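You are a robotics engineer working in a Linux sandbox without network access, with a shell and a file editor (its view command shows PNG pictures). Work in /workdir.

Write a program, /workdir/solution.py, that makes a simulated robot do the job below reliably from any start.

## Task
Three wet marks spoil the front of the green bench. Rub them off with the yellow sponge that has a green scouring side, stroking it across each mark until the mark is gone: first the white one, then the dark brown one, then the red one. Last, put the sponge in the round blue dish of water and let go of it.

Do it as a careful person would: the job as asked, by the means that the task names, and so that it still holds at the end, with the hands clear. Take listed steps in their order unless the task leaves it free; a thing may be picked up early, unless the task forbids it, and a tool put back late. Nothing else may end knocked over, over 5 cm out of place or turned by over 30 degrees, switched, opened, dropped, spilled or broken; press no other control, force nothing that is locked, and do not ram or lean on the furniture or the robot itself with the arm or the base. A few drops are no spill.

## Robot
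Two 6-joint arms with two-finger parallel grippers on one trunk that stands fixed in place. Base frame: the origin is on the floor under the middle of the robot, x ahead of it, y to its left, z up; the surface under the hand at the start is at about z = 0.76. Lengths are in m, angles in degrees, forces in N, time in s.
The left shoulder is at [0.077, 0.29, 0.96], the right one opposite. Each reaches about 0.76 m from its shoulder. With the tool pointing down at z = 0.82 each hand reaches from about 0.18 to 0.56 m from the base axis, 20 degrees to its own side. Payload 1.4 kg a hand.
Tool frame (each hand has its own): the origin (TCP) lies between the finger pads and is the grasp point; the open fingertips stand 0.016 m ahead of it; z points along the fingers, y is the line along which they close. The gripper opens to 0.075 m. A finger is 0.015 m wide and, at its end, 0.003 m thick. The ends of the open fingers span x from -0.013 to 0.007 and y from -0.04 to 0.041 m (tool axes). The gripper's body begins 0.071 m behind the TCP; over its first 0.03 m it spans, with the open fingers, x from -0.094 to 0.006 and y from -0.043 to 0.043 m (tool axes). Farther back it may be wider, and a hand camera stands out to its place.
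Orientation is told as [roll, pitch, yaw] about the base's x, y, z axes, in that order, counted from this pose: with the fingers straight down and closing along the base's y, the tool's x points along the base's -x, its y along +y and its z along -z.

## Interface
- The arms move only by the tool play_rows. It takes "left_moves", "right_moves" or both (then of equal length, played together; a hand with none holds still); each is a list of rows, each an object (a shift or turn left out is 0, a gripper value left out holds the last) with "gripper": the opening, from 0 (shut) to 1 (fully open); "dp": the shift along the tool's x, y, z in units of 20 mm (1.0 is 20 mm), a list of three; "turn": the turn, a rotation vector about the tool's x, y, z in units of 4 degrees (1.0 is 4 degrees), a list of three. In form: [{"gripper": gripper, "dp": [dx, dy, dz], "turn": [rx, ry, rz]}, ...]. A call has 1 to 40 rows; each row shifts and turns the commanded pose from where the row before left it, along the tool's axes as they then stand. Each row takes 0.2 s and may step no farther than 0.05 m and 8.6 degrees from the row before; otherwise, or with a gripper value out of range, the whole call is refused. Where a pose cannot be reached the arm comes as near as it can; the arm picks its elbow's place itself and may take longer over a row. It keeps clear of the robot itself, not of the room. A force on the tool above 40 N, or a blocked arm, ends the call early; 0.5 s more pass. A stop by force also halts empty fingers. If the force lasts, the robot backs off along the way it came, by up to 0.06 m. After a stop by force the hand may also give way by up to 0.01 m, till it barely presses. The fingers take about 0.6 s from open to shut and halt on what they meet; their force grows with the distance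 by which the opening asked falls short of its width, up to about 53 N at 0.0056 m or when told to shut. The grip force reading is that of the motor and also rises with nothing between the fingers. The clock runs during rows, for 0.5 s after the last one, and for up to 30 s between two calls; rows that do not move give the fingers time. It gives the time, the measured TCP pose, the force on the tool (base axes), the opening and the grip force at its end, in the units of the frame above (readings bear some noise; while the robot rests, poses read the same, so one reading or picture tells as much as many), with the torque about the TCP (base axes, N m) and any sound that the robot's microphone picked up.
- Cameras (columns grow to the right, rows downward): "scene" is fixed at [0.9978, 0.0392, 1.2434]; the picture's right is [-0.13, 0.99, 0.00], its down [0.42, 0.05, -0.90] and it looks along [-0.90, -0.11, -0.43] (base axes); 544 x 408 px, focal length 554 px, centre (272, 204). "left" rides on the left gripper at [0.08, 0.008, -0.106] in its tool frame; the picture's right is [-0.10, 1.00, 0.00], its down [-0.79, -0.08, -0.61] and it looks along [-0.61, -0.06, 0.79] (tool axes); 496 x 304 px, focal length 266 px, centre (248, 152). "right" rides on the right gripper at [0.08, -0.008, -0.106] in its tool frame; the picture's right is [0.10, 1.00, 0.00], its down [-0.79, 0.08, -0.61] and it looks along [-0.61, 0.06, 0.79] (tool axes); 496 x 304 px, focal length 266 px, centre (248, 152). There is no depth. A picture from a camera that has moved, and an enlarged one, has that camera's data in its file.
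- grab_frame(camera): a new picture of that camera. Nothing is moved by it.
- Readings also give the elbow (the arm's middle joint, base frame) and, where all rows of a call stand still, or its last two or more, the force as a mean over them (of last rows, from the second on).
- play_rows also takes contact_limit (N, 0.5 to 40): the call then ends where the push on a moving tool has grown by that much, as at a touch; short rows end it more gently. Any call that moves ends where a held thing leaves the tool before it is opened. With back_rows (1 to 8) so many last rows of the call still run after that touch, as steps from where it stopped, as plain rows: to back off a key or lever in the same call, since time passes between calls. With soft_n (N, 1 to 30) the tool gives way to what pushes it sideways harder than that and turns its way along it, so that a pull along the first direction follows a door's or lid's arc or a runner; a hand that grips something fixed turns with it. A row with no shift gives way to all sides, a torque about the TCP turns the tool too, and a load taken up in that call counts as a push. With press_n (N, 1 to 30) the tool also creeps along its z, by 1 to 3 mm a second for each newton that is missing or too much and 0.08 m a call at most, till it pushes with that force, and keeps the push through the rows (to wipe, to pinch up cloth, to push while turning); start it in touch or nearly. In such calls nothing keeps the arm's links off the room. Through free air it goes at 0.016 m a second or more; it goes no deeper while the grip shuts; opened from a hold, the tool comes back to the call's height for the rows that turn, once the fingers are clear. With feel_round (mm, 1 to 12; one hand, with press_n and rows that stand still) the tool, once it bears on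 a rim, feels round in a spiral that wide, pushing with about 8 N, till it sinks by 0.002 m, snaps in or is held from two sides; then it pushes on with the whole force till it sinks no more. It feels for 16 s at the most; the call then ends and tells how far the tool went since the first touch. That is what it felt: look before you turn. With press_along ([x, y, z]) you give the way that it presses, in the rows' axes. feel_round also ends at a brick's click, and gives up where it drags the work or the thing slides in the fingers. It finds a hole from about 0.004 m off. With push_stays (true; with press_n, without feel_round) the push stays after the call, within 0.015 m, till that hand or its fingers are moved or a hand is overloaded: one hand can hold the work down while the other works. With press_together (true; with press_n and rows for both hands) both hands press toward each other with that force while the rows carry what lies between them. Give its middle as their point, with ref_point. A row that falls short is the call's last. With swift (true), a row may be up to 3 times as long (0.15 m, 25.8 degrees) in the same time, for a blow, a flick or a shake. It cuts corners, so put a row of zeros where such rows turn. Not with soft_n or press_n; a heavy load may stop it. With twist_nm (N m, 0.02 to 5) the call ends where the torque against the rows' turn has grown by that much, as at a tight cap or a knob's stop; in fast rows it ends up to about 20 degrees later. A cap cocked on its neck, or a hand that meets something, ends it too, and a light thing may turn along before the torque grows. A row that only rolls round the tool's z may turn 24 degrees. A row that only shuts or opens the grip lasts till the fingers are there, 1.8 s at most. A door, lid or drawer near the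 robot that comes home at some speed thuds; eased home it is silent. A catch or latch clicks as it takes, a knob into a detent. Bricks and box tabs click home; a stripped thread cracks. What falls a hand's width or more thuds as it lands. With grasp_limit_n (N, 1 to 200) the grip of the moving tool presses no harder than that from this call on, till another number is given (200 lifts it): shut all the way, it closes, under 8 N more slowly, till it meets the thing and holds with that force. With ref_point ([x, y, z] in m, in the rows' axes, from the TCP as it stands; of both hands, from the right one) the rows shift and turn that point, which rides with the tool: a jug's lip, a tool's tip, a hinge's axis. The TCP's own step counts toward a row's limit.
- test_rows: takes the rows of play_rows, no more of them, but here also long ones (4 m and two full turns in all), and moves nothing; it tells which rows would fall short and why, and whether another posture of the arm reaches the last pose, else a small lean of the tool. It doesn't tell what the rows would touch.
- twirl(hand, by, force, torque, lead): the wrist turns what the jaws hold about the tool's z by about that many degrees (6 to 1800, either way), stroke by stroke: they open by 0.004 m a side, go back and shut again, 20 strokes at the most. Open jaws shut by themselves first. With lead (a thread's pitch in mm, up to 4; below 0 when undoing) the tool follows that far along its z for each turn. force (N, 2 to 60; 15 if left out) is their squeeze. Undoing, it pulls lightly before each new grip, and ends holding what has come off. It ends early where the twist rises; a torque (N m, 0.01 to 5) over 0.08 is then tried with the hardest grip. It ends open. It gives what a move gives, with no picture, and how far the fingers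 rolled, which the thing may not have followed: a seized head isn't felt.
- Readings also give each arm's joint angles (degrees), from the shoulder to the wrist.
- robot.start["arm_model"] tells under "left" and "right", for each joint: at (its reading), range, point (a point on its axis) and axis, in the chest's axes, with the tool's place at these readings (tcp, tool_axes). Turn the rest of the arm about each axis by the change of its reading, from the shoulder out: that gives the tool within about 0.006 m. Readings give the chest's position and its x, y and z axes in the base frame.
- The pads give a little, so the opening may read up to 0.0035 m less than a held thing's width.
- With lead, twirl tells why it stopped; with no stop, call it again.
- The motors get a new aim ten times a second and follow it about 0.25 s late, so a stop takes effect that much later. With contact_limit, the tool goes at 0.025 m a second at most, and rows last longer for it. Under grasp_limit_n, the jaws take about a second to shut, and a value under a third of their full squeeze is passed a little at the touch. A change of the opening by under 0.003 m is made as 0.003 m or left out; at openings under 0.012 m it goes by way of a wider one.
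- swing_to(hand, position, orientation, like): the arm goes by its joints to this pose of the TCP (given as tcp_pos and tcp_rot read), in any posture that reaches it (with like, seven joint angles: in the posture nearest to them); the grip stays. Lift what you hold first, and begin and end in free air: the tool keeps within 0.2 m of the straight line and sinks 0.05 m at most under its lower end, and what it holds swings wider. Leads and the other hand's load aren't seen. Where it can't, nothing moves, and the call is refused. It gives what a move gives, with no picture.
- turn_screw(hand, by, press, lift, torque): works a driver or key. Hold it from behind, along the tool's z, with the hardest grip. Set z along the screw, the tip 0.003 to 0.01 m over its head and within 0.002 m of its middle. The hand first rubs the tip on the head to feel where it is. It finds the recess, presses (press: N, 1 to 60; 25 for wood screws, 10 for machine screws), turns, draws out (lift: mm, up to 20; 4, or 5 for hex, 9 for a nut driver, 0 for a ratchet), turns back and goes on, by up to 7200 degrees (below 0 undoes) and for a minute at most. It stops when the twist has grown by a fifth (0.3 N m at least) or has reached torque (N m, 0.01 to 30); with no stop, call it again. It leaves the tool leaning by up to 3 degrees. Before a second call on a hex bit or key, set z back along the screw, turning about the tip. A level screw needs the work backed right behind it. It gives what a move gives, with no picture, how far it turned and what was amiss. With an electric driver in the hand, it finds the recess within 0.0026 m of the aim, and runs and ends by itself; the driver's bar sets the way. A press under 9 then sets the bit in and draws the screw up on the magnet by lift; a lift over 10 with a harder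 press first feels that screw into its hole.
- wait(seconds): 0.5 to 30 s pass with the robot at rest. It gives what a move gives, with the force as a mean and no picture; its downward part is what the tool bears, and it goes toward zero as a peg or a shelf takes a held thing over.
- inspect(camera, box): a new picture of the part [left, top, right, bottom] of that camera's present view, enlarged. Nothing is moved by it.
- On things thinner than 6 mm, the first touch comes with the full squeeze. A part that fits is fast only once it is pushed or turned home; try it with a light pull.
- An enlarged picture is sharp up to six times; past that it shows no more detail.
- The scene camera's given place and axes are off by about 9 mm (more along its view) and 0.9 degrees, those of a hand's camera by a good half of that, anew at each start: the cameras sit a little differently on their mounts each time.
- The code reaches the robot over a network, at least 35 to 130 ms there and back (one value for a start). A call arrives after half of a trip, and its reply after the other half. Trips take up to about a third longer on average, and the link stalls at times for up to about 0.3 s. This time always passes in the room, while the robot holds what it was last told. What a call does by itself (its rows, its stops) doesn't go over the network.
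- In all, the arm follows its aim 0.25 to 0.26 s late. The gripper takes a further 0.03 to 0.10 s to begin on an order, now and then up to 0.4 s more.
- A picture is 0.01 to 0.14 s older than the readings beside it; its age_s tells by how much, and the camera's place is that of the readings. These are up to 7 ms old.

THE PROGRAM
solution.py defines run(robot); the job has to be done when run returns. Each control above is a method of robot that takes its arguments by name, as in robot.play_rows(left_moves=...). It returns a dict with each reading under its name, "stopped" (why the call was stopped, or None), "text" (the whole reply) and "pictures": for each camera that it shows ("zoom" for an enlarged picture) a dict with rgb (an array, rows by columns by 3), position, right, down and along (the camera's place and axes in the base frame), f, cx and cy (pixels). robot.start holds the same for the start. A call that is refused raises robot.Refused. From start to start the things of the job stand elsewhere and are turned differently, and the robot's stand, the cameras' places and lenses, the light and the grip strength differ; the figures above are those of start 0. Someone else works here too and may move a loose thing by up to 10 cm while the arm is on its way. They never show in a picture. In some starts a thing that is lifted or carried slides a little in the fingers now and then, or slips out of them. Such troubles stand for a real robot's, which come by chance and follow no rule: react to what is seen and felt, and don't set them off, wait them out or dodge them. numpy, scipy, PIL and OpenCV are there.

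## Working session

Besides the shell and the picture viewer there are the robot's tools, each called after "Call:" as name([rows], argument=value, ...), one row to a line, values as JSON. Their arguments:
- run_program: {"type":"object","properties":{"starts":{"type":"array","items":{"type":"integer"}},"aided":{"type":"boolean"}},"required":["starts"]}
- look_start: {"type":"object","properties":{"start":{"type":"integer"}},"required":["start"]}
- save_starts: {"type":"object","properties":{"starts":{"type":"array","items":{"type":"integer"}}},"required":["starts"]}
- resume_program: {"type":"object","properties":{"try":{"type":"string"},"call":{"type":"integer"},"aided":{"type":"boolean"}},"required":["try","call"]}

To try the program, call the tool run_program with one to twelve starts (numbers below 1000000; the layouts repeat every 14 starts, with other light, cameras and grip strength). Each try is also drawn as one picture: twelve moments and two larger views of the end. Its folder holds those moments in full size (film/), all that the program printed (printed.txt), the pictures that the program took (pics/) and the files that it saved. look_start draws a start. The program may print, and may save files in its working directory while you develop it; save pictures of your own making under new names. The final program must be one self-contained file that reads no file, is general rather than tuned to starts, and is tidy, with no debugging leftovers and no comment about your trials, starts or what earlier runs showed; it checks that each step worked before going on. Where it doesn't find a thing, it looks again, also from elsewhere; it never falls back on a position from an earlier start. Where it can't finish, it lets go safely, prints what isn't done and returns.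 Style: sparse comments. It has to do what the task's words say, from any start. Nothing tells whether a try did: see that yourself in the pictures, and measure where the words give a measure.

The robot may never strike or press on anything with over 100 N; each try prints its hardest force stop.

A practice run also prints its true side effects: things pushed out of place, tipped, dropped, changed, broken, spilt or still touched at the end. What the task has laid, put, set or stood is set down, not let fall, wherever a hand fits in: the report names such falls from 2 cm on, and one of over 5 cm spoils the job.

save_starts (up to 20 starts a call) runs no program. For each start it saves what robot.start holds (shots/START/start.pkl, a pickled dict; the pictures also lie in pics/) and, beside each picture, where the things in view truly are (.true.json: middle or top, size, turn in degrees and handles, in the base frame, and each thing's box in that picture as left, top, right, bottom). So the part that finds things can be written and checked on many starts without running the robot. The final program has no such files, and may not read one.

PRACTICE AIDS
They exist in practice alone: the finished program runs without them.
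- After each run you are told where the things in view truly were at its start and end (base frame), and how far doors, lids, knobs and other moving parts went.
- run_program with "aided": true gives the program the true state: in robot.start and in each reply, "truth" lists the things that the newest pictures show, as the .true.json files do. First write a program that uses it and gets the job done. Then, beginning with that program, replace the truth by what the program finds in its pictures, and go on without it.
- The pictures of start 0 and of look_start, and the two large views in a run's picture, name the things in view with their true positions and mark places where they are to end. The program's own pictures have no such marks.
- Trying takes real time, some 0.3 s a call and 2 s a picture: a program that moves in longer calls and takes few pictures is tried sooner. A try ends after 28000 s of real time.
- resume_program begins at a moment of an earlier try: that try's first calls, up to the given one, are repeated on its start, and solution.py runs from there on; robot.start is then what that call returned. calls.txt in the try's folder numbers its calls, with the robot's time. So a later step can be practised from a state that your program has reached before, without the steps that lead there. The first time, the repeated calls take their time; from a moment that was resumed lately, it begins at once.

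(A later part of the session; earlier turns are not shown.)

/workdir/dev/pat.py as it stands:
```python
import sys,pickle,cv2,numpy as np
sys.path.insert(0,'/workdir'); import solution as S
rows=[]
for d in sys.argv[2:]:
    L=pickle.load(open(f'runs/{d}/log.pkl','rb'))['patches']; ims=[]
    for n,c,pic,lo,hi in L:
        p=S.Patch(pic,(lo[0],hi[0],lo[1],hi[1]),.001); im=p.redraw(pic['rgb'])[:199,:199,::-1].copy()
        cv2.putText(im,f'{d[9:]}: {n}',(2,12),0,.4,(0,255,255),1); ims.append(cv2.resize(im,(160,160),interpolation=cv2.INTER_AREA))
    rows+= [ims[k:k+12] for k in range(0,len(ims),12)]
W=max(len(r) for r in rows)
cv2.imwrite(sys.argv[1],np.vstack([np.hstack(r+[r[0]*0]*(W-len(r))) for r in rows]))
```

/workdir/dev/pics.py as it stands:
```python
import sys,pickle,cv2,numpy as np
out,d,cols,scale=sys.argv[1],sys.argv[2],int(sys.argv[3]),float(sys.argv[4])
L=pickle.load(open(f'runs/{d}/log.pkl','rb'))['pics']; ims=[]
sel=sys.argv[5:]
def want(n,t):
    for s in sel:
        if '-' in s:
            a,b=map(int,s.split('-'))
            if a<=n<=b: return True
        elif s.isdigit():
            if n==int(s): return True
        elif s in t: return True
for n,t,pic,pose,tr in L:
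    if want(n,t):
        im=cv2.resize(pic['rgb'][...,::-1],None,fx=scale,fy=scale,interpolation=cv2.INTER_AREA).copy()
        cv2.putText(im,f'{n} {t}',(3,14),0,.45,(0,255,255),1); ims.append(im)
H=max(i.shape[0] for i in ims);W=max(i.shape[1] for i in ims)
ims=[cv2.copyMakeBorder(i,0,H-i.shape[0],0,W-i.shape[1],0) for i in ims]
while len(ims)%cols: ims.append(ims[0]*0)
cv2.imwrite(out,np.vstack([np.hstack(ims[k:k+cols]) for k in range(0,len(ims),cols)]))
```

Call:
run_program(starts=[2,20,21,23,25,26], aided=true)

```text
start 2: the program ran to its end; ended at 350 s after 326 calls; force stops 0; side effects: none; picture: runs/020_start2/film.png
truly, at the start (base frame, m): sponge middle [0.342, 0.136, 0.776]; blue water dish middle [0.585, -0.218, 0.787], turned 24.0 degrees; steel strip middle [0.418, 0.341, 0.761], turned 102.0 degrees; steel strip middle [0.396, 0.374, 0.761], turned 94.0 degrees; steel strip middle [0.431, 0.36, 0.761], turned 109.0 degrees; steel strip middle [0.38, 0.398, 0.761], turned 81.0 degrees; steel strip middle [0.451, 0.386, 0.761], turned 115.0 degrees; steel strip middle [0.523, 0.391, 0.761], turned 37.0 degrees; steel strip middle [0.434, 0.471, 0.761], turned 56.0 degrees
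truly, at the end (base frame, m): sponge middle [0.583, -0.208, 0.78]; blue water dish middle [0.585, -0.218, 0.787], turned 24.0 degrees; steel strip middle [0.38, 0.398, 0.761], turned 81.0 degrees; steel strip middle [0.396, 0.374, 0.761], turned 94.0 degrees; steel strip middle [0.418, 0.341, 0.761], turned 102.0 degrees; steel strip middle [0.431, 0.36, 0.761], turned 109.0 degrees; steel strip middle [0.451, 0.386, 0.761], turned 115.0 degrees; steel strip middle [0.434, 0.471, 0.761], turned 56.0 degrees; steel strip middle [0.485, 0.473, 0.761], turned 40.0 degrees; perforated coating rack middle [0.079, 0.693, 1.189], turned -43.0 degrees; steel strip middle [0.502, 0.452, 0.761], turned 39.0 degrees; steel strip middle [0.523, 0.391, 0.761], turned 37.0 degrees; steel strip middle [0.536, 0.429, 0.761], turned 23.0 degrees; steel strip middle [0.481, 0.593, 0.776], turned 52.0 degrees; steel strip middle [0.541, 0.455, 0.761], turned 27.0 degrees; steel strip middle [0.538, 0.514, 0.761], turned -3.0 degrees
done: white
done: brown
done: red
setback: the sponge is not in the hand
done: dish

start 20: the program ran to its end; ended at 349 s after 315 calls; force stops 0; side effects: none; picture: runs/020_start20/film.png
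truly, at the start (base frame, m): sponge middle [0.486, 0.213, 0.776]; blue water dish middle [0.457, -0.235, 0.787], turned 154.0 degrees
truly, at the end (base frame, m): sponge middle [0.457, -0.236, 0.78]; blue water dish middle [0.458, -0.235, 0.787], turned 154.0 degrees
done: white
done: brown
done: red
done: dish

start 21: the program ran to its end; ended at 434 s after 415 calls; force stops 0; side effects: none; picture: runs/020_start21/film.png
truly, at the start (base frame, m): sponge middle [0.504, 0.185, 0.776]; blue water dish middle [0.391, -0.133, 0.787], turned -170.0 degrees
truly, at the end (base frame, m): sponge middle [0.386, -0.134, 0.78]; blue water dish middle [0.392, -0.135, 0.787], turned -170.0 degrees
done: white
done: brown
done: red
done: dish

start 23: the program ran to its end; ended at 302 s after 265 calls; force stops 1, the hardest at 40 N; side effects: none; picture: runs/020_start23/film.png
truly, at the start (base frame, m): sponge middle [0.503, 0.236, 0.776]; blue water dish middle [0.423, -0.198, 0.787], turned -51.0 degrees
truly, at the end (base frame, m): sponge middle [0.424, -0.194, 0.78]; blue water dish middle [0.423, -0.198, 0.787], turned -51.0 degrees
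done: white
done: brown
done: red
done: dish

start 25: the program ran to its end; ended at 568 s after 489 calls; force stops 0; side effects: none; picture: runs/020_start25/film.png
truly, at the start (base frame, m): sponge middle [0.491, 0.206, 0.776]; blue water dish middle [0.467, -0.265, 0.787], turned -16.0 degrees
truly, at the end (base frame, m): sponge middle [0.467, -0.264, 0.78]; blue water dish middle [0.469, -0.265, 0.787], turned -16.0 degrees
done: white
done: brown
done: red
done: dish

start 26: the program ran to its end; ended at 1601 s after 1742 calls; force stops 0; side effects: none; picture: runs/020_start26/film.png
truly, at the start (base frame, m): sponge middle [0.538, 0.239, 0.776]; blue water dish middle [0.516, -0.199, 0.787], turned 127.0 degrees
truly, at the end (base frame, m): sponge middle [0.53, 0.217, 0.776]; blue water dish middle [0.516, -0.199, 0.787], turned 127.0 degrees
done: white
setback: something is under the sponge
setback: the sponge is not on the mark
setback: the sponge is not on the mark
setback: the sponge is not on the mark
setback: the sponge is not on the mark
setback: the sponge is not on the mark
setback: the sponge is not on the mark
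setback: the sponge is not on the mark
setback: the sponge is not on the mark
setback: the sponge is not on the mark
setback: the sponge is not on the mark
setback: the sponge is not on the mark
setback: the sponge is not on the mark
setback: the sponge is not on the mark
setback: the sponge is not on the mark
setback: the sponge is not on the mark
setback: something is under the sponge
setback: something is under the sponge
setback: the sponge is not on the mark
setback: the sponge is not on the mark
not done: ['brown', 'red', 'dish']
```

```bash
cd /workdir; python dev/pat.py dev/t.png 020_start2 020_start20 020_start21 020_start23 020_start25; grep -n -v -E "stroke|servo|refit|lowering|held fit" runs/020_start26/log.txt | cut -c1-300 | sed -n 1,75p
```

```text
1:[9 7.8] survey {'white': array([0.5949, 0.1514, 0.76  ]), 'brown': array([0.6277, 0.0315, 0.76  ]), 'red': array([0.4983, 0.1004, 0.76  ]), 'sponge': array([0.535 , 0.2398, 0.76  ]), 'dish': array([ 0.5162, -0.201 ,  0.76  ])}
2:[14 13.6] share [('sponge', 'left', 0.0, 14.03), ('white', 'left', 0.0, 13.32), ('brown', 'left', 0.88, 11.93), ('red', 'left', 0.0, 0.0), ('dish', 'right', 0.0, 12.62)]
3:[14 13.6] pick left flat [0.5192 0.2444 0.7755] 30.83878716943047 0.05 [  0.5192   0.2444   0.7825   0.     -40.      30.8388]
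21:[29 27.6] STOP left stopped in row 2 (left hand): the held thing left the tool; the commanded pose is now the measured one [] [  0.538    0.2442   0.772    4.3385 -34.3933  28.3168] [  0.5409   0.2432   0.7782   4.     -35.2     28.8   ] 0.0291 11.7
22:[31 28.8] gripped left [  0.5409   0.2432   0.7781   4.     -35.2     28.8   ] err [ 0.      0.     -0.0001] 0.0291 11.5 sponge [0.539, 0.24, 0.778] zs [0.766 0.766 0.767 0.766] rel [-0.0032 -0.0019 -0.0001] dish-sponge [-0.023 -0.439]
23:[33 30.3] share [('white', 'left', 0.0, 13.32), ('brown', 'left', 0.88, 11.93), ('red', 'left', 0.0, 0.0), ('dish', 'right', 0.0, 12.62)]
24:[34 30.3] overlap 0.76 11.0 0.0291
26:[40 37.9] miss [ 0.0021 -0.0001 -0.0499]
31:[46 43.2] touch left [  0.6202   0.1447   0.7761   3.8    -36.5    -15.5   ] err [ 0.006  -0.0014  0.0164] 0.0291 12.5 sponge [0.618, 0.141, 0.778] zs [0.767 0.767 0.765 0.765] rel [-0.0011 -0.0042  0.0019] dish-sponge [-0.102 -0.34 ]
33:[47 43.2] miss [-0.0048  0.003  -0.0155]
38:[55 57.2] remains [(55, array([0.0032, 0.0206])), (10, array([0.0135, 0.017 ])), (4, array([-0.0142, -0.006 ]))] 2305 False
40:[58 58.7] miss [ 0.0005  0.0011 -0.0479]
45:[64 64.0] touch left [  0.6264   0.1683   0.7766   3.9    -36.6    -15.7   ] err [ 0.0069 -0.0012  0.0169] 0.0291 11.3 sponge [0.625, 0.166, 0.778] zs [0.768 0.768 0.765 0.766] rel [-0.0007 -0.0026  0.0014] dish-sponge [-0.109 -0.365]
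47:[65 64.0] miss [-0.0061  0.0005 -0.0155]
52:[73 78.3] remains [] 127 False
54:[77 80.6] miss [-0.0007 -0.0047 -0.047 ]
59:[83 85.9] touch left [  0.6242   0.1492   0.7765   3.7    -36.5    -15.6   ] err [ 0.0067 -0.0007  0.0154] 0.0291 11.5 sponge [0.623, 0.148, 0.778] zs [0.768 0.768 0.765 0.766] rel [-0.0008 -0.0015  0.0015] dish-sponge [-0.107 -0.347]
61:[84 85.9] miss [-0.0081 -0.003  -0.0155]
69:[95 103.6] remains [] 24 False
70:[96 103.6] share [('brown', 'left', 0.88, 11.93), ('red', 'left', 0.0, 0.0), ('dish', 'right', 0.0, 12.45)]
71:[97 103.6] overlap 0.78 11.3 0.0291
73:[103 109.3] miss [ 0.0063 -0.0246 -0.0456]
75:[106 111.2] miss [ 0.0258  0.0204 -0.0404]
77:[108 112.5] miss [ 0.0221  0.0078 -0.0502]
79:[110 113.3] miss [ 0.022   0.0002 -0.0505]
85:[117 119.6] touch left [  0.6358   0.0354   0.7779   4.     -37.8    -25.    ] err [ 0.0045 -0.0015  0.0163] 0.0291 11.5 sponge [0.632, 0.03, 0.778] zs [0.768 0.768 0.765 0.766] rel [-0.0012 -0.0065  0.0001] dish-sponge [-0.116 -0.229]
87:[118 119.6] miss [ 0.0149 -0.0043 -0.0155]
92:[126 132.2] remains [(156, array([-0.0276,  0.0529])), (8, array([-0.0706,  0.0621]))] 2959 False
94:[129 133.5] miss [ 0.0012 -0.0008 -0.0465]
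99:[135 138.6] touch left [  0.6247   0.0773   0.7778   3.8    -36.5    -25.    ] err [ 0.0048 -0.0009  0.0149] 0.0291 11.7 sponge [0.623, 0.074, 0.778] zs [0.768 0.768 0.765 0.765] rel [-0.0001 -0.0037  0.0002] dish-sponge [-0.107 -0.273]
101:[136 138.6] miss [-0.0074 -0.0006 -0.0155]
106:[144 151.4] remains [] 1882 False
108:[148 153.7] miss [ 0.0238 -0.0045 -0.0505]
110:[150 154.7] miss [ 0.0229 -0.0017 -0.0466]
112:[151 154.7] miss [ 0.0229 -0.0015 -0.0466]
114:[152 154.7] miss [ 0.0229 -0.0017 -0.0466]
119:[158 160.2] touch left [  0.6306   0.0306   0.777    3.9    -36.4    -25.1   ] err [ 0.0056 -0.001   0.0173] 0.0291 12.4 sponge [0.628, 0.028, 0.778] zs [0.767 0.768 0.765 0.765] rel [-0.0013 -0.0035  0.001 ] dish-sponge [-0.112 -0.227]
121:[159 160.2] miss [ 0.0178 -0.0004 -0.0155]
129:[170 176.6] remains [(338, array([-0.0322,  0.0554])), (5, array([-0.047,  0.063])), (4, array([-0.068 ,  0.0655]))] 1510 False
131:[173 177.9] miss [ 0.0152  0.0138 -0.0413]
133:[176 179.8] miss [-0.0149 -0.0108 -0.0463]
135:[179 181.6] miss [ 0.002  -0.0032 -0.0418]
137:[182 183.8] touch left [  0.6182   0.0837   0.8072   3.6    -36.5    -24.8   ] err [0.0029 0.0002 0.0037] 0.0291 11.1 sponge [0.618, 0.08, 0.805] zs [0.797 0.794 0.805 0.795] rel [ 0.0014 -0.0034 -0.0022] dish-sponge [-0.102 -0.279]
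138:[182 183.8] TROUBLE something is under the sponge
139:[185 187.9] share [('brown', 'left', 0.88, 11.93), ('red', 'left', 0.0, 0.0), ('dish', 'right', 0.0, 12.62)]
140:[186 187.9] overlap 0.8 11.0 0.0291
142:[192 194.2] miss [ 0.0098 -0.0015 -0.038 ]
144:[194 195.2] miss [ 0.0303  0.0243 -0.0484]
146:[197 197.1] miss [ 0.0325  0.0128 -0.0539]
148:[200 198.9] miss [ 0.0355  0.0032 -0.0466]
153:[206 204.1] touch left [  0.646    0.0621   0.7796   4.3    -36.7    -25.6   ] err [ 0.0049 -0.0028  0.0151] 0.0291 11.3 sponge [0.643, 0.057, 0.779] zs [0.769 0.769 0.765 0.766] rel [-0.0005 -0.0059 -0.0006] dish-sponge [-0.127 -0.256]
155:[207 204.1] miss [ 0.0294 -0.0002 -0.0155]
160:[215 216.2] remains [(7, array([ 0.0237, -0.0399])), (7, array([ 0.024, -0.053])), (4, array([0.021 , 0.0555]))] 1165 False
162:[219 218.5] miss [ 0.0704 -0.0068 -0.0548]
164:[222 220.3] miss [ 0.0708 -0.0001 -0.0461]
166:[223 220.3] miss [ 0.0709 -0.0001 -0.0461]
168:[224 220.3] miss [ 0.0712  0.001  -0.0461]
173:[230 225.5] touch left [  0.6319   0.0306   0.7774   4.2    -36.2    -25.2   ] err [ 0.0054 -0.0019  0.0147] 0.0291 12.3 sponge [0.629, 0.028, 0.778] zs [0.768 0.768 0.764 0.765] rel [-0.0015 -0.0036  0.0006] dish-sponge [-0.113 -0.227]
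175:[231 225.5] miss [ 0.0677  0.0038 -0.0155]
176:[231 225.5] TROUBLE the sponge is not on the mark
177:[234 230.5] share [('brown', 'left', 1.23, 11.93), ('red', 'left', 0.0, 0.0), ('dish', 'right', 0.0, 12.45)]
178:[235 230.5] overlap 0.81 11.3 0.0291
180:[241 237.3] miss [ 0.0358  0.0004 -0.0521]
182:[243 238.2] miss [ 0.0376 -0.0002 -0.0456]
184:[244 238.2] miss [ 0.038  -0.0016 -0.0456]
186:[245 238.2] miss [ 0.038  -0.0016 -0.0456]
190:[250 242.5] touch left [  0.6424   0.063    0.7804   3.9    -35.9    -22.1   ] err [ 0.0045 -0.0019  0.0137] 0.0291 11.5 sponge [0.64, 0.06, 0.779] zs [0.769 0.769 0.765 0.766] rel [-0.0011 -0.0037 -0.0014] dish-sponge [-0.124 -0.259]
192:[251 242.5] miss [ 0.0331 -0.0022 -0.0155]
197:[259 254.1] remains [(109, array([0.0024, 0.0712])), (20, array([ 0.0236, -0.0507])), (9, array([-0.053,  0.051])), (7, array([ 0.023, -0.036]))] 969 False
199:[262 255.5] miss [ 0.0171  0.0057 -0.0463]
201:[263 255.5] miss [ 0.0178  0.0058 -0.0463]
203:[264 255.5] miss [ 0.018   0.0073 -0.0463]
205:[267 257.2] miss [ 0.0179  0.0037 -0.0412]
211:[274 263.3] touch left [  0.6673   0.1287   0.7799   4.1    -36.7    -22.1   ] err [ 0.0028 -0.002   0.009 ] 0.0291 11.2 sponge [0.665, 0.124, 0.779] zs [0.771 0.769 0.765 0.767] rel [-0.0004 -0.0052 -0.0009] dish-sponge [-0.149 -0.323]
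213:[275 263.3] miss [ 0.0114  0.0034 -0.0155]
```

View /workdir/dev/t.png

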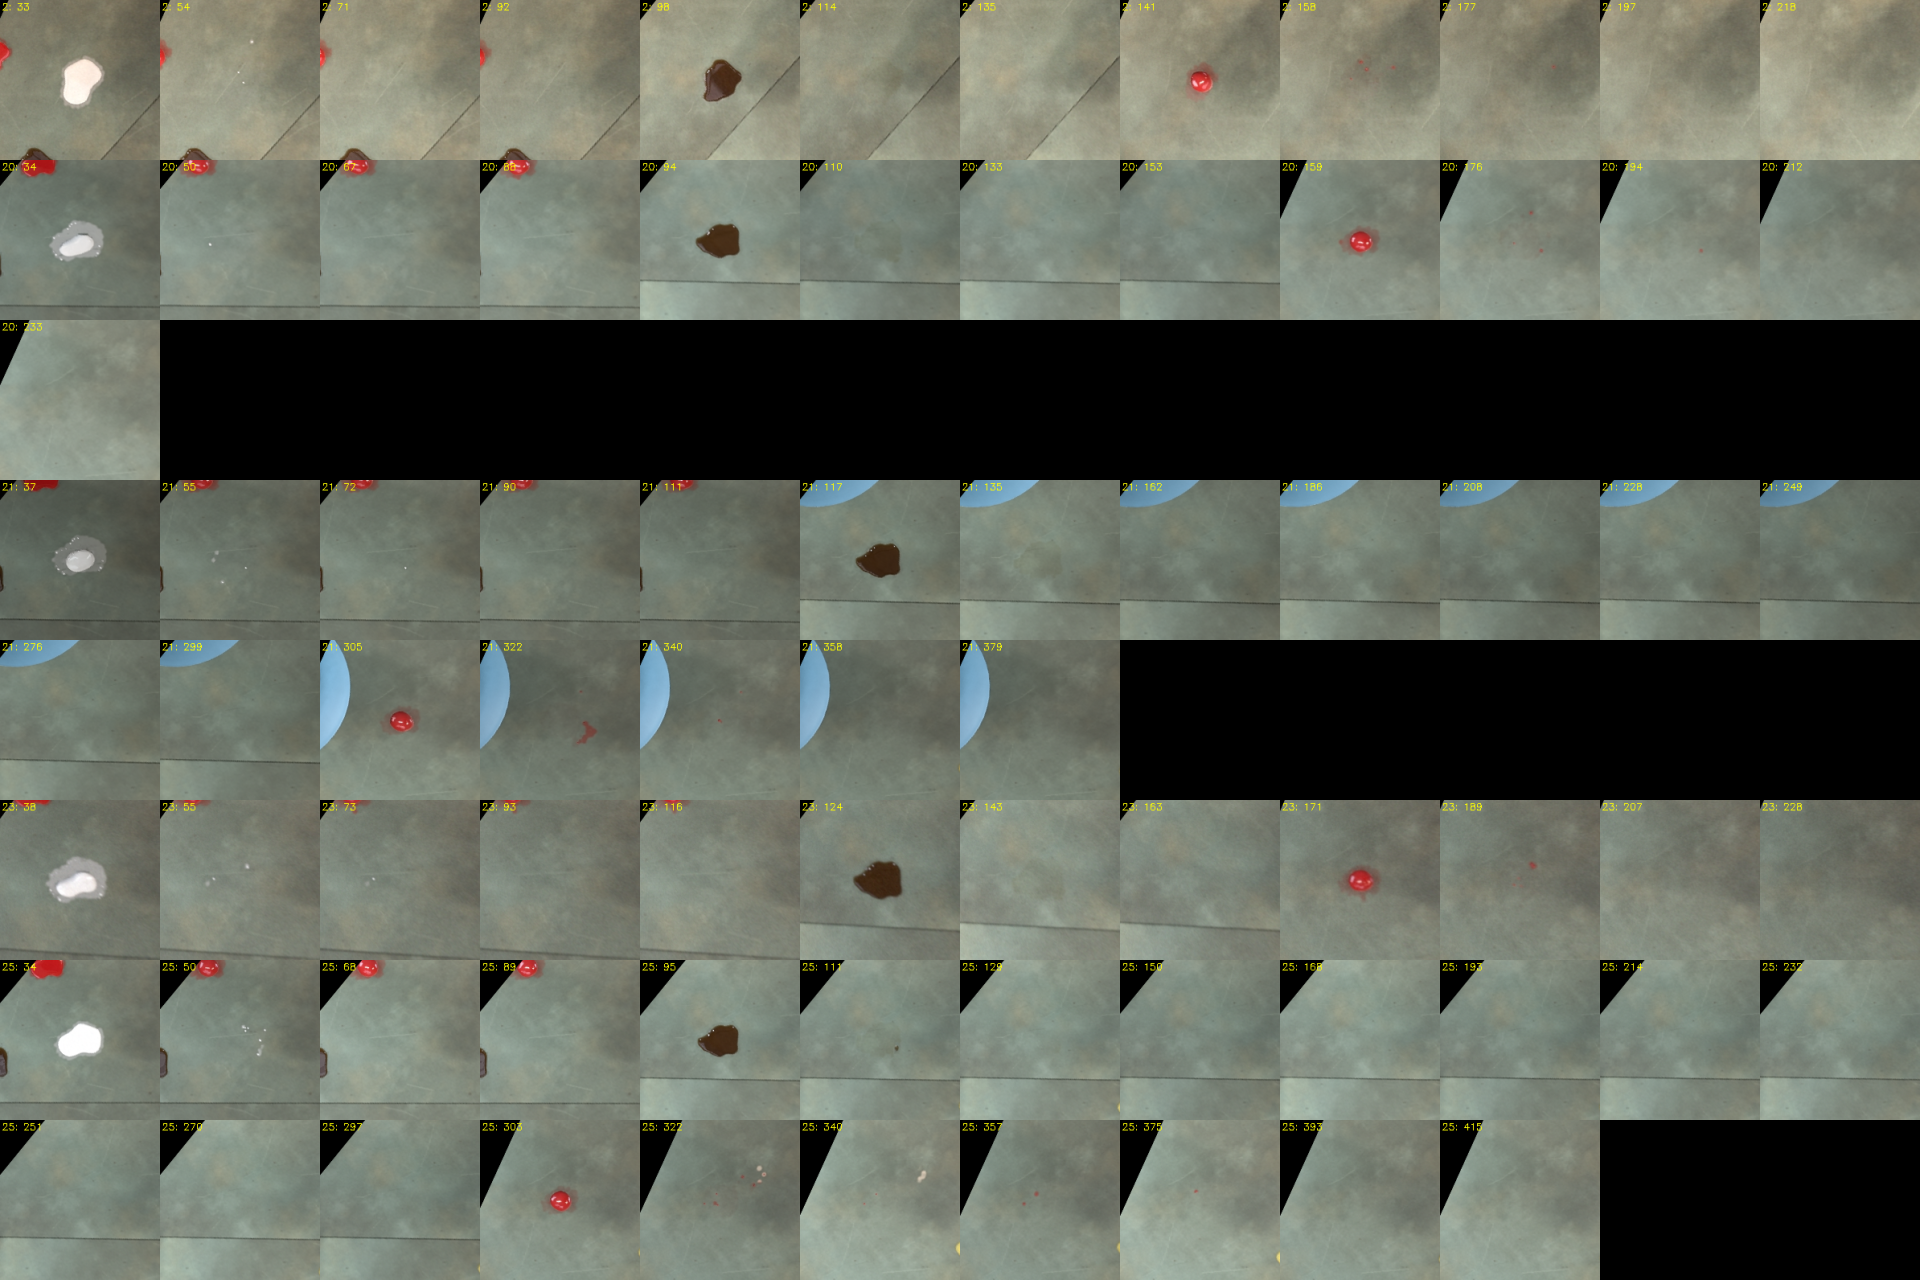

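```bash
cd /workdir && python dev/pat.py dev/t.png 020_start26 && python dev/pics.py dev/t2.png 020_start26 4 0.9 101-103 126 144 170 ; for s in 21 25; do grep -E "remains" runs/020_start$s/log.txt | cut -c1-200; echo; done; grep -B12 -A12 "TROUBLE" runs/020_start2/log.txt | grep -v -E "servo|refit" | cut -c1-260;  grep -B4 -A4 "passed its limit" runs/020_start23/log.txt | cut -c1-300
```

```text
[55 57.1] remains [(20, array([-0.0102, -0.0297])), (17, array([ 0.0266, -0.0229])), (12, array([-0.0005, -0.034 ])), (8, array([0.0089, 0.0061]))] 2398 False
[72 76.0] remains [(8, array([0.0194, 0.0356]))] 109 False
[90 96.9] remains [] 15 False
[111 121.8] remains [] 0 False
[135 145.9] remains [(15, array([0.0536, 0.0609])), (7, array([0.041 , 0.0087]))] 2645 False
[162 170.8] remains [(6, array([-0.0126, -0.0524]))] 73 False
[186 191.4] remains [(68, array([0.0103, 0.0574]))] 42 False
[208 211.1] remains [(15, array([-0.0107, -0.0573]))] 0 False
[228 227.7] remains [] 0 False
[249 251.2] remains [] 53 False
[276 276.7] remains [] 42 False
[299 302.4] remains [] 0 False
[322 327.3] remains [(440, array([0.0156, 0.0328])), (15, array([-0.0363,  0.0253]))] 2085 True
[340 349.4] remains [(34, array([-0.0154, -0.0339])), (14, array([-0.0513, -0.0073]))] 604 False
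[358 371.7] remains [] 81 False
[379 397.6] remains [] 0 False

[50 55.7] remains [(60, array([0.0134, 0.0239])), (32, array([-0.016 ,  0.0046])), (16, array([-0.0005,  0.024 ])), (8, array([-0.0131,  0.0301]))] 2254 False
[68 77.9] remains [] 193 False
[89 103.9] remains [] 0 False
[111 129.7] remains [(37, array([0.0098, 0.0198]))] 1718 False
[129 152.2] remains [] 57 False
[150 178.2] remains [(4, array([0.048 , 0.0715]))] 0 False
[168 200.3] remains [] 0 False
[193 229.3] remains [(14, array([0.0463, 0.0044])), (8, array([0.047 , 0.0415])), (6, array([0.048 , 0.0705])), (4, array([0.048 , 0.0645]))] 0 False
[214 248.6] remains [(12, array([0.0007, 0.0501])), (11, array([0.0017, 0.0716])), (4, array([0.0007, 0.0351]))] 0 False
[232 269.6] remains [(20, array([0.0008, 0.02  ])), (8, array([0.0001, 0.0009]))] 187 False
[251 290.7] remains [(7, array([ 0.0002, -0.0035]))] 198 False
[270 311.7] remains [] 0 False
[297 342.6] remains [] 0 False
[322 369.6] remains [(85, array([-0.0211,  0.0443])), (52, array([ 0.0035, -0.0062])), (47, array([-0.0404,  0.048 ])), (39, array([-0.0328,  0.0538]))] 1589 False
[340 392.1] remains [(116, array([-0.0093,  0.0072])), (13, array([ 0.0247, -0.0647])), (10, array([ 0.0129, -0.0498]))] 401 False
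[357 413.8] remains [(51, array([ 0.0219, -0.0569])), (30, array([ 0.034 , -0.0721]))] 254 False
[375 436.8] remains [(36, array([-0.0031, -0.0007]))] 130 False
[393 460.2] remains [] 57 False
[415 487.9] remains [] 0 False

[224 249.5] lowering 0.7946 0.007399999999999962 0.005900000000000016 [0.1, 0.5, 2.6]
[225 250.4] lowering 0.7908 0.011599999999999944 0.005900000000000016 [-1.2, 1.3, 4.6]
[226 251.4] lowering 0.7876 0.01639999999999997 0.005900000000000016 [-2.4, 1.3, 7.3]
[227 251.4] touch left [  0.3867   0.0169   0.7876   2.6    -39.2      2.3   ] err [ 0.0005 -0.0034  0.0164] 0.0309 11.4 sponge [0.389, 0.02, 0.777] zs [0.765 0.766 0.765 0.789] rel [ 0.0024  0.003  -0.0106] dish-sponge [ 0.196 -0.238]
[232 255.3] release left [  0.3852   0.019    0.7925   3.2    -38.8      1.9   ] err [-0.001  -0.0013  0.0013] 0.0306 9.8 sponge [0.388, 0.022, 0.778] zs [0.765 0.766 0.767 0.765] rel [ 0.0029  0.0029 -0.0145] dish-sponge [ 0.197 -0.24 ]
[237 260.2] left behind 0.7246898759503801 [9712, 7528] [-0.004   0.002   0.0493]
[239 264.1] STOP left stopped in row 1 (left hand): the held thing left the tool; the commanded pose is now the measured one [] [  0.3862   0.0203   0.7812   3.1    -38.4      2.0233] [  0.3863   0.0174   0.79     2.8    -39.       2.3   ] 0.0312 10.5
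[243 268.3] lowering 0.8068 0.0009999999999998899 -0.007600000000000051 [0.0, -1.2, 0.4]
[244 268.3] touch left [  0.3847   0.0205   0.8068   3.3    -38.5      2.1   ] err [-0.0015  0.0002  0.001 ] 0.0309 9.3 sponge [0.388, 0.023, 0.79] zs [0.779 0.779 0.779 0.78 ] rel [ 0.0034  0.0024 -0.0168] dish-sponge [ 0.197 -0.241]
[248 271.2] release left [  0.3833   0.0228   0.8134   4.1    -37.9      1.6   ] err [-0.0029  0.0025 -0.0074] 0.0309 9.0 sponge [0.385, 0.025, 0.796] zs [0.785 0.786 0.785 0.785] rel [ 0.0018  0.0022 -0.0174] dish-sponge [ 0.2   -0.243]
[253 276.0] left behind 0.7138810198300283 [7063, 5642] [-0.0017  0.0021  0.0482]
[258 283.7] lost left [  0.3869   0.0181   0.8189   2.6    -38.9      2.4   ] err [ 0.0007 -0.0022  0.0055] 0.0303 0.0 sponge [0.388, 0.027, 0.776] zs [0.763 0.777 0.763 0.763] rel [ 0.0015  0.0088 -0.0429] dish-sponge [ 0.197 -0.245]
[258 283.7] TROUBLE the sponge is not in the hand
[265 290.9] share [('sponge', 'right', 0.0, 0.0), ('dish', 'right', 0.0, 15.08)]
[270 299.0] pick right flat [0.3868 0.0317 0.7755] 9.888827256310387 0.05 [  0.3868   0.0317   0.7825   0.     -30.       9.8888]
[199 220.9] miss [-0.0058 -0.0004 -0.0155]
[201 225.2] stroke 2 [0.0042 0.0026 0.0235] [ 0.4    -1.4     0.0245] [-0.0308  0.0045  0.      0.56    6.72    0.    ] 11.3 [4.8, -3.3, 1.5] True
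[202 227.7] stroke 0 [-0.0002  0.0026  0.015 ] [ 0.1    -0.2    -0.2755] [-0.0015  0.0017  0.     -0.28    0.67    0.    ] 13.1 [-7.3, 3.8, 11.4] True
[203 230.3] stroke 2 [0.0011 0.0029 0.0229] [ 0.4    -0.3     0.0245] [-0.0337  0.0026  0.      0.28    7.7     0.    ] 11.1 [2.0, -2.1, 2.9] True
[204 232.6] STOP left stopped in row 9 (left hand): the force on the tool passed its limit at 40 N (the readings are from after the stop); the commanded pose is now the measured one [] [  0.3711   0.145    0.7701  -0.32   -34.6    -27.7245] [  0.4285   0.1146   0.7887  -0.2    -41.     -27.8   ] 0.0
[204 232.6] stroke 0 [-0.0187  0.0024  0.0186] [ 0.4     1.3    -0.0755] [-0.0014 -0.0001  0.     -0.35    0.81    0.    ] 11.7 [-2.1, 1.8, 4.6] False
[207 236.0] remains [] 286 False
[211 238.5] held fit [0.4794 0.1239 0.8049] [0.4787 0.1266 0.8049] 0.8
[211 238.5] miss [-0.0018  0.0021 -0.0449]
```

View /workdir/dev/t.png

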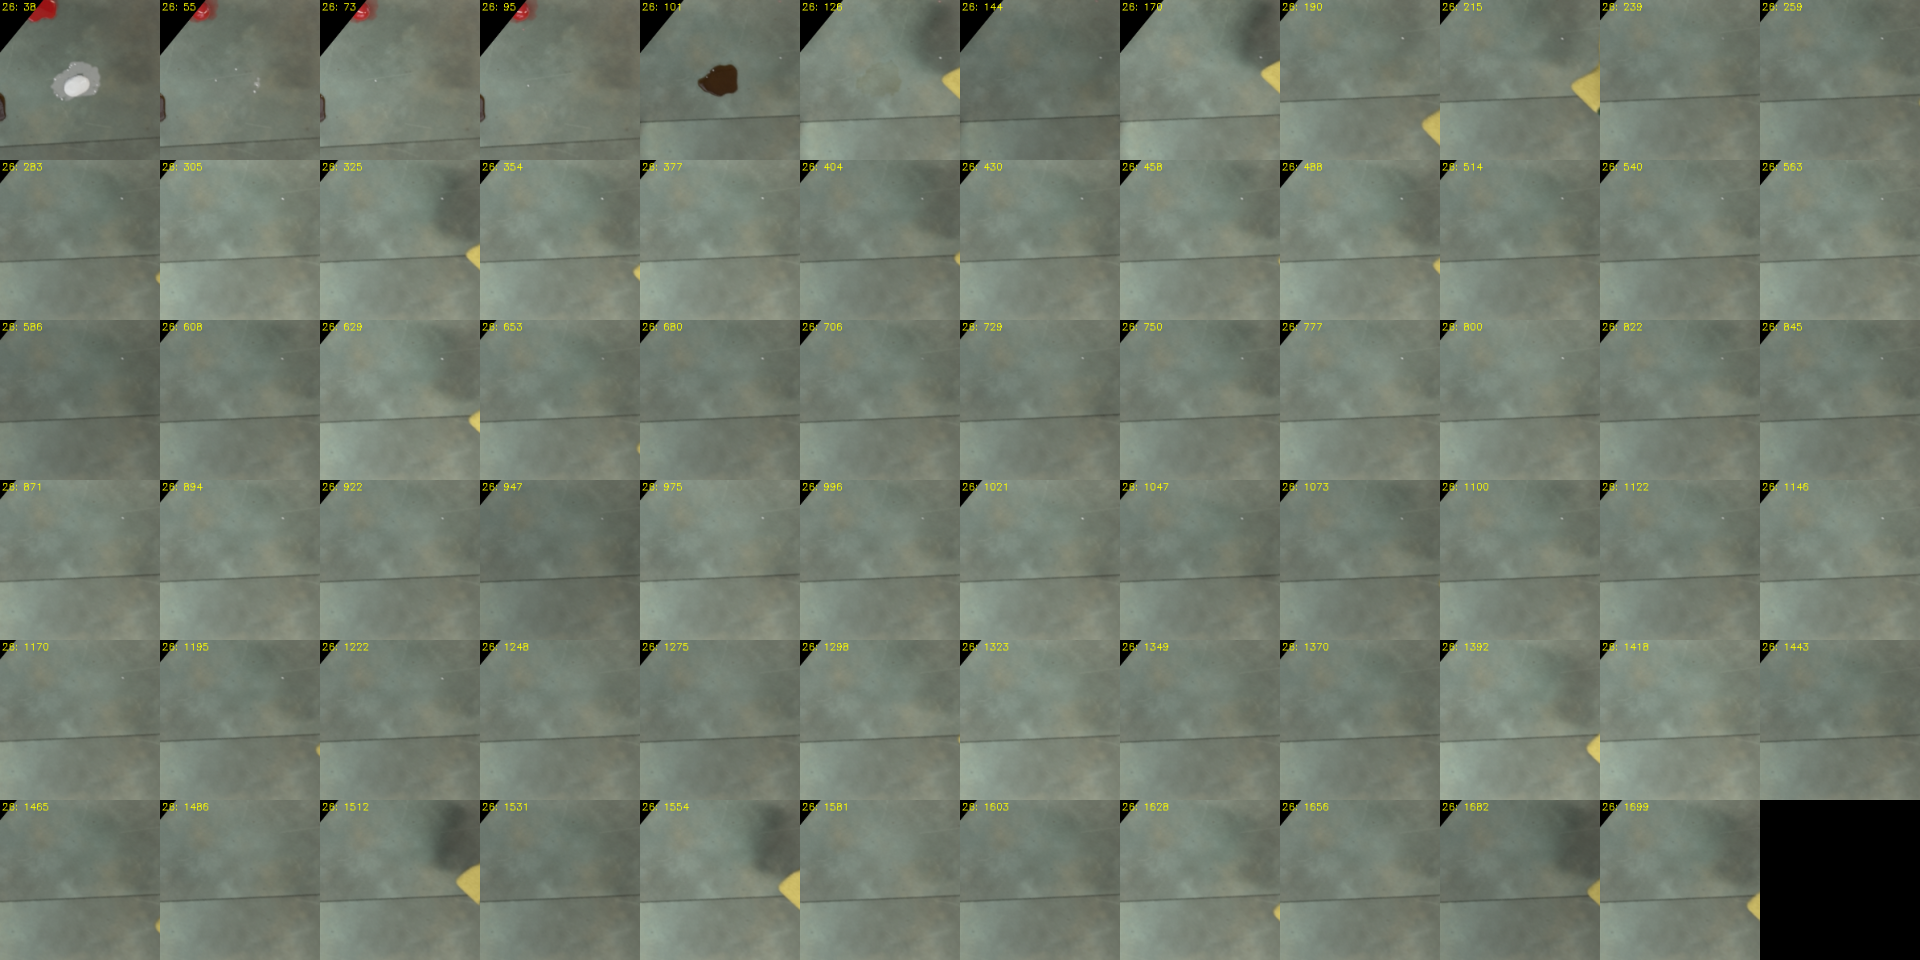

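View /workdir/dev/t2.png

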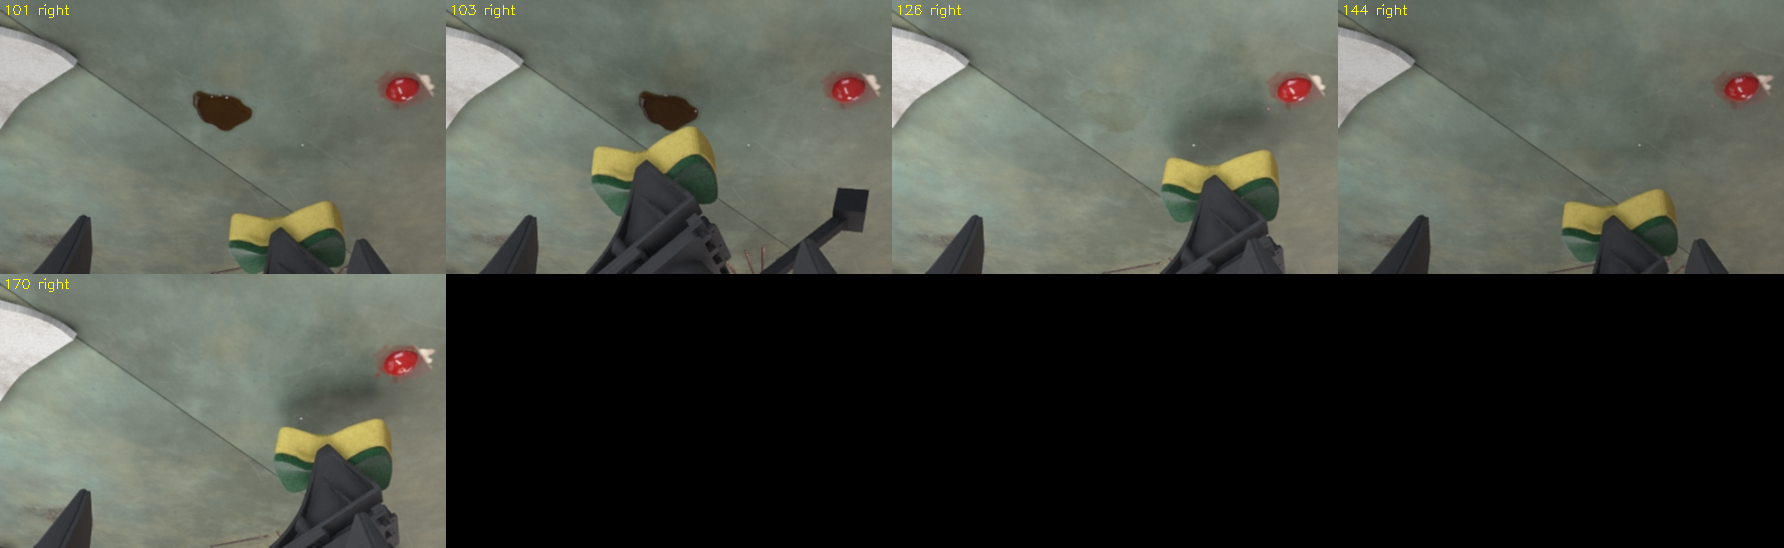

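```bash
cd /workdir && sed -n 86,94p runs/020_start26/log.txt | cut -c1-260; sed -n 129,138p runs/020_start26/log.txt | cut -c1-200; grep -c STOP runs/020_start26/log.txt; sed -n 122,128p runs/020_start26/calls.txt; python dev/pics.py dev/t.png 020_start26 4 0.9 37-40 47 55 73 95 100;  python dev/pics.py dev/t2.png 020_start25 4 0.9 33-34 50 68 89 94-95 111 302-303
```

```text
[118 119.6] held fit [0.6118 0.01   0.7755] [ 0.6235 -0.0002  0.7755] 0.67
[118 119.6] miss [ 0.0149 -0.0043 -0.0155]
[120 123.4] stroke 2 [-0.004   0.005   0.0212] [0.4    0.3    0.1548] [-0.0341  0.0049  0.      0.77    7.77    0.    ] 11.4 [8.6, -3.9, 0.9] True
[121 125.4] stroke 0 [-0.03    0.0032  0.0171] [0.3    0.4    0.0548] [-0.0055  0.0016  0.     -0.14    1.44    0.    ] 11.7 [-4.6, 2.2, 5.0] True
[122 127.1] stroke 2 [0.0001 0.0033 0.0209] [ 0.4     0.     -0.0452] [-0.0313  0.0014  0.      0.49    7.56    0.    ] 12.3 [10.9, -5.0, 1.0] True
[123 128.9] stroke 0 [-0.0208  0.0023  0.0138] [0.1    0.2    0.1548] [-0.0025 -0.0006  0.     -0.35    1.16    0.    ] 11.4 [-2.2, 1.0, 4.1] True
[126 132.2] remains [(156, array([-0.0276,  0.0529])), (8, array([-0.0706,  0.0621]))] 2959 False
[129 133.5] held fit [0.5952 0.0539 0.8065] [0.5959 0.0527 0.8065] 0.66
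[129 133.5] miss [ 0.0012 -0.0008 -0.0465]
[170 176.6] remains [(338, array([-0.0322,  0.0554])), (5, array([-0.047,  0.063])), (4, array([-0.068 ,  0.0655]))] 1510 False
[173 177.9] held fit [0.5717 0.0491 0.8013] [0.5914 0.0552 0.8013] 0.66
[173 177.9] miss [ 0.0152  0.0138 -0.0413]
[176 179.8] held fit [0.6094 0.0587 0.8063] [0.5914 0.0552 0.8063] 0.64
[176 179.8] miss [-0.0149 -0.0108 -0.0463]
[179 181.6] held fit [0.5909 0.0589 0.8018] [0.5914 0.0552 0.8018] 0.69
[179 181.6] miss [ 0.002  -0.0032 -0.0418]
[181 183.8] lowering 0.8072 0.0036599999999997745 -0.0052400000000002445 [0.8, -0.3, 1.5]
[182 183.8] touch left [  0.6182   0.0837   0.8072   3.6    -36.5    -24.8   ] err [0.0029 0.0002 0.0037] 0.0291 11.1 sponge [0.618, 0.08, 0.805] zs [0.797 0.794 0.805 0.795] rel [ 0.0014 -0.0034 -0.0
[182 183.8] TROUBLE something is under the sponge
8
122 127.1 s play_rows
123 128.9 s play_rows
124 130.8 s play_rows
125 132.2 s play_rows
126 132.3 s inspect
127 132.3 s grab_frame
128 133.5 s play_rows
```

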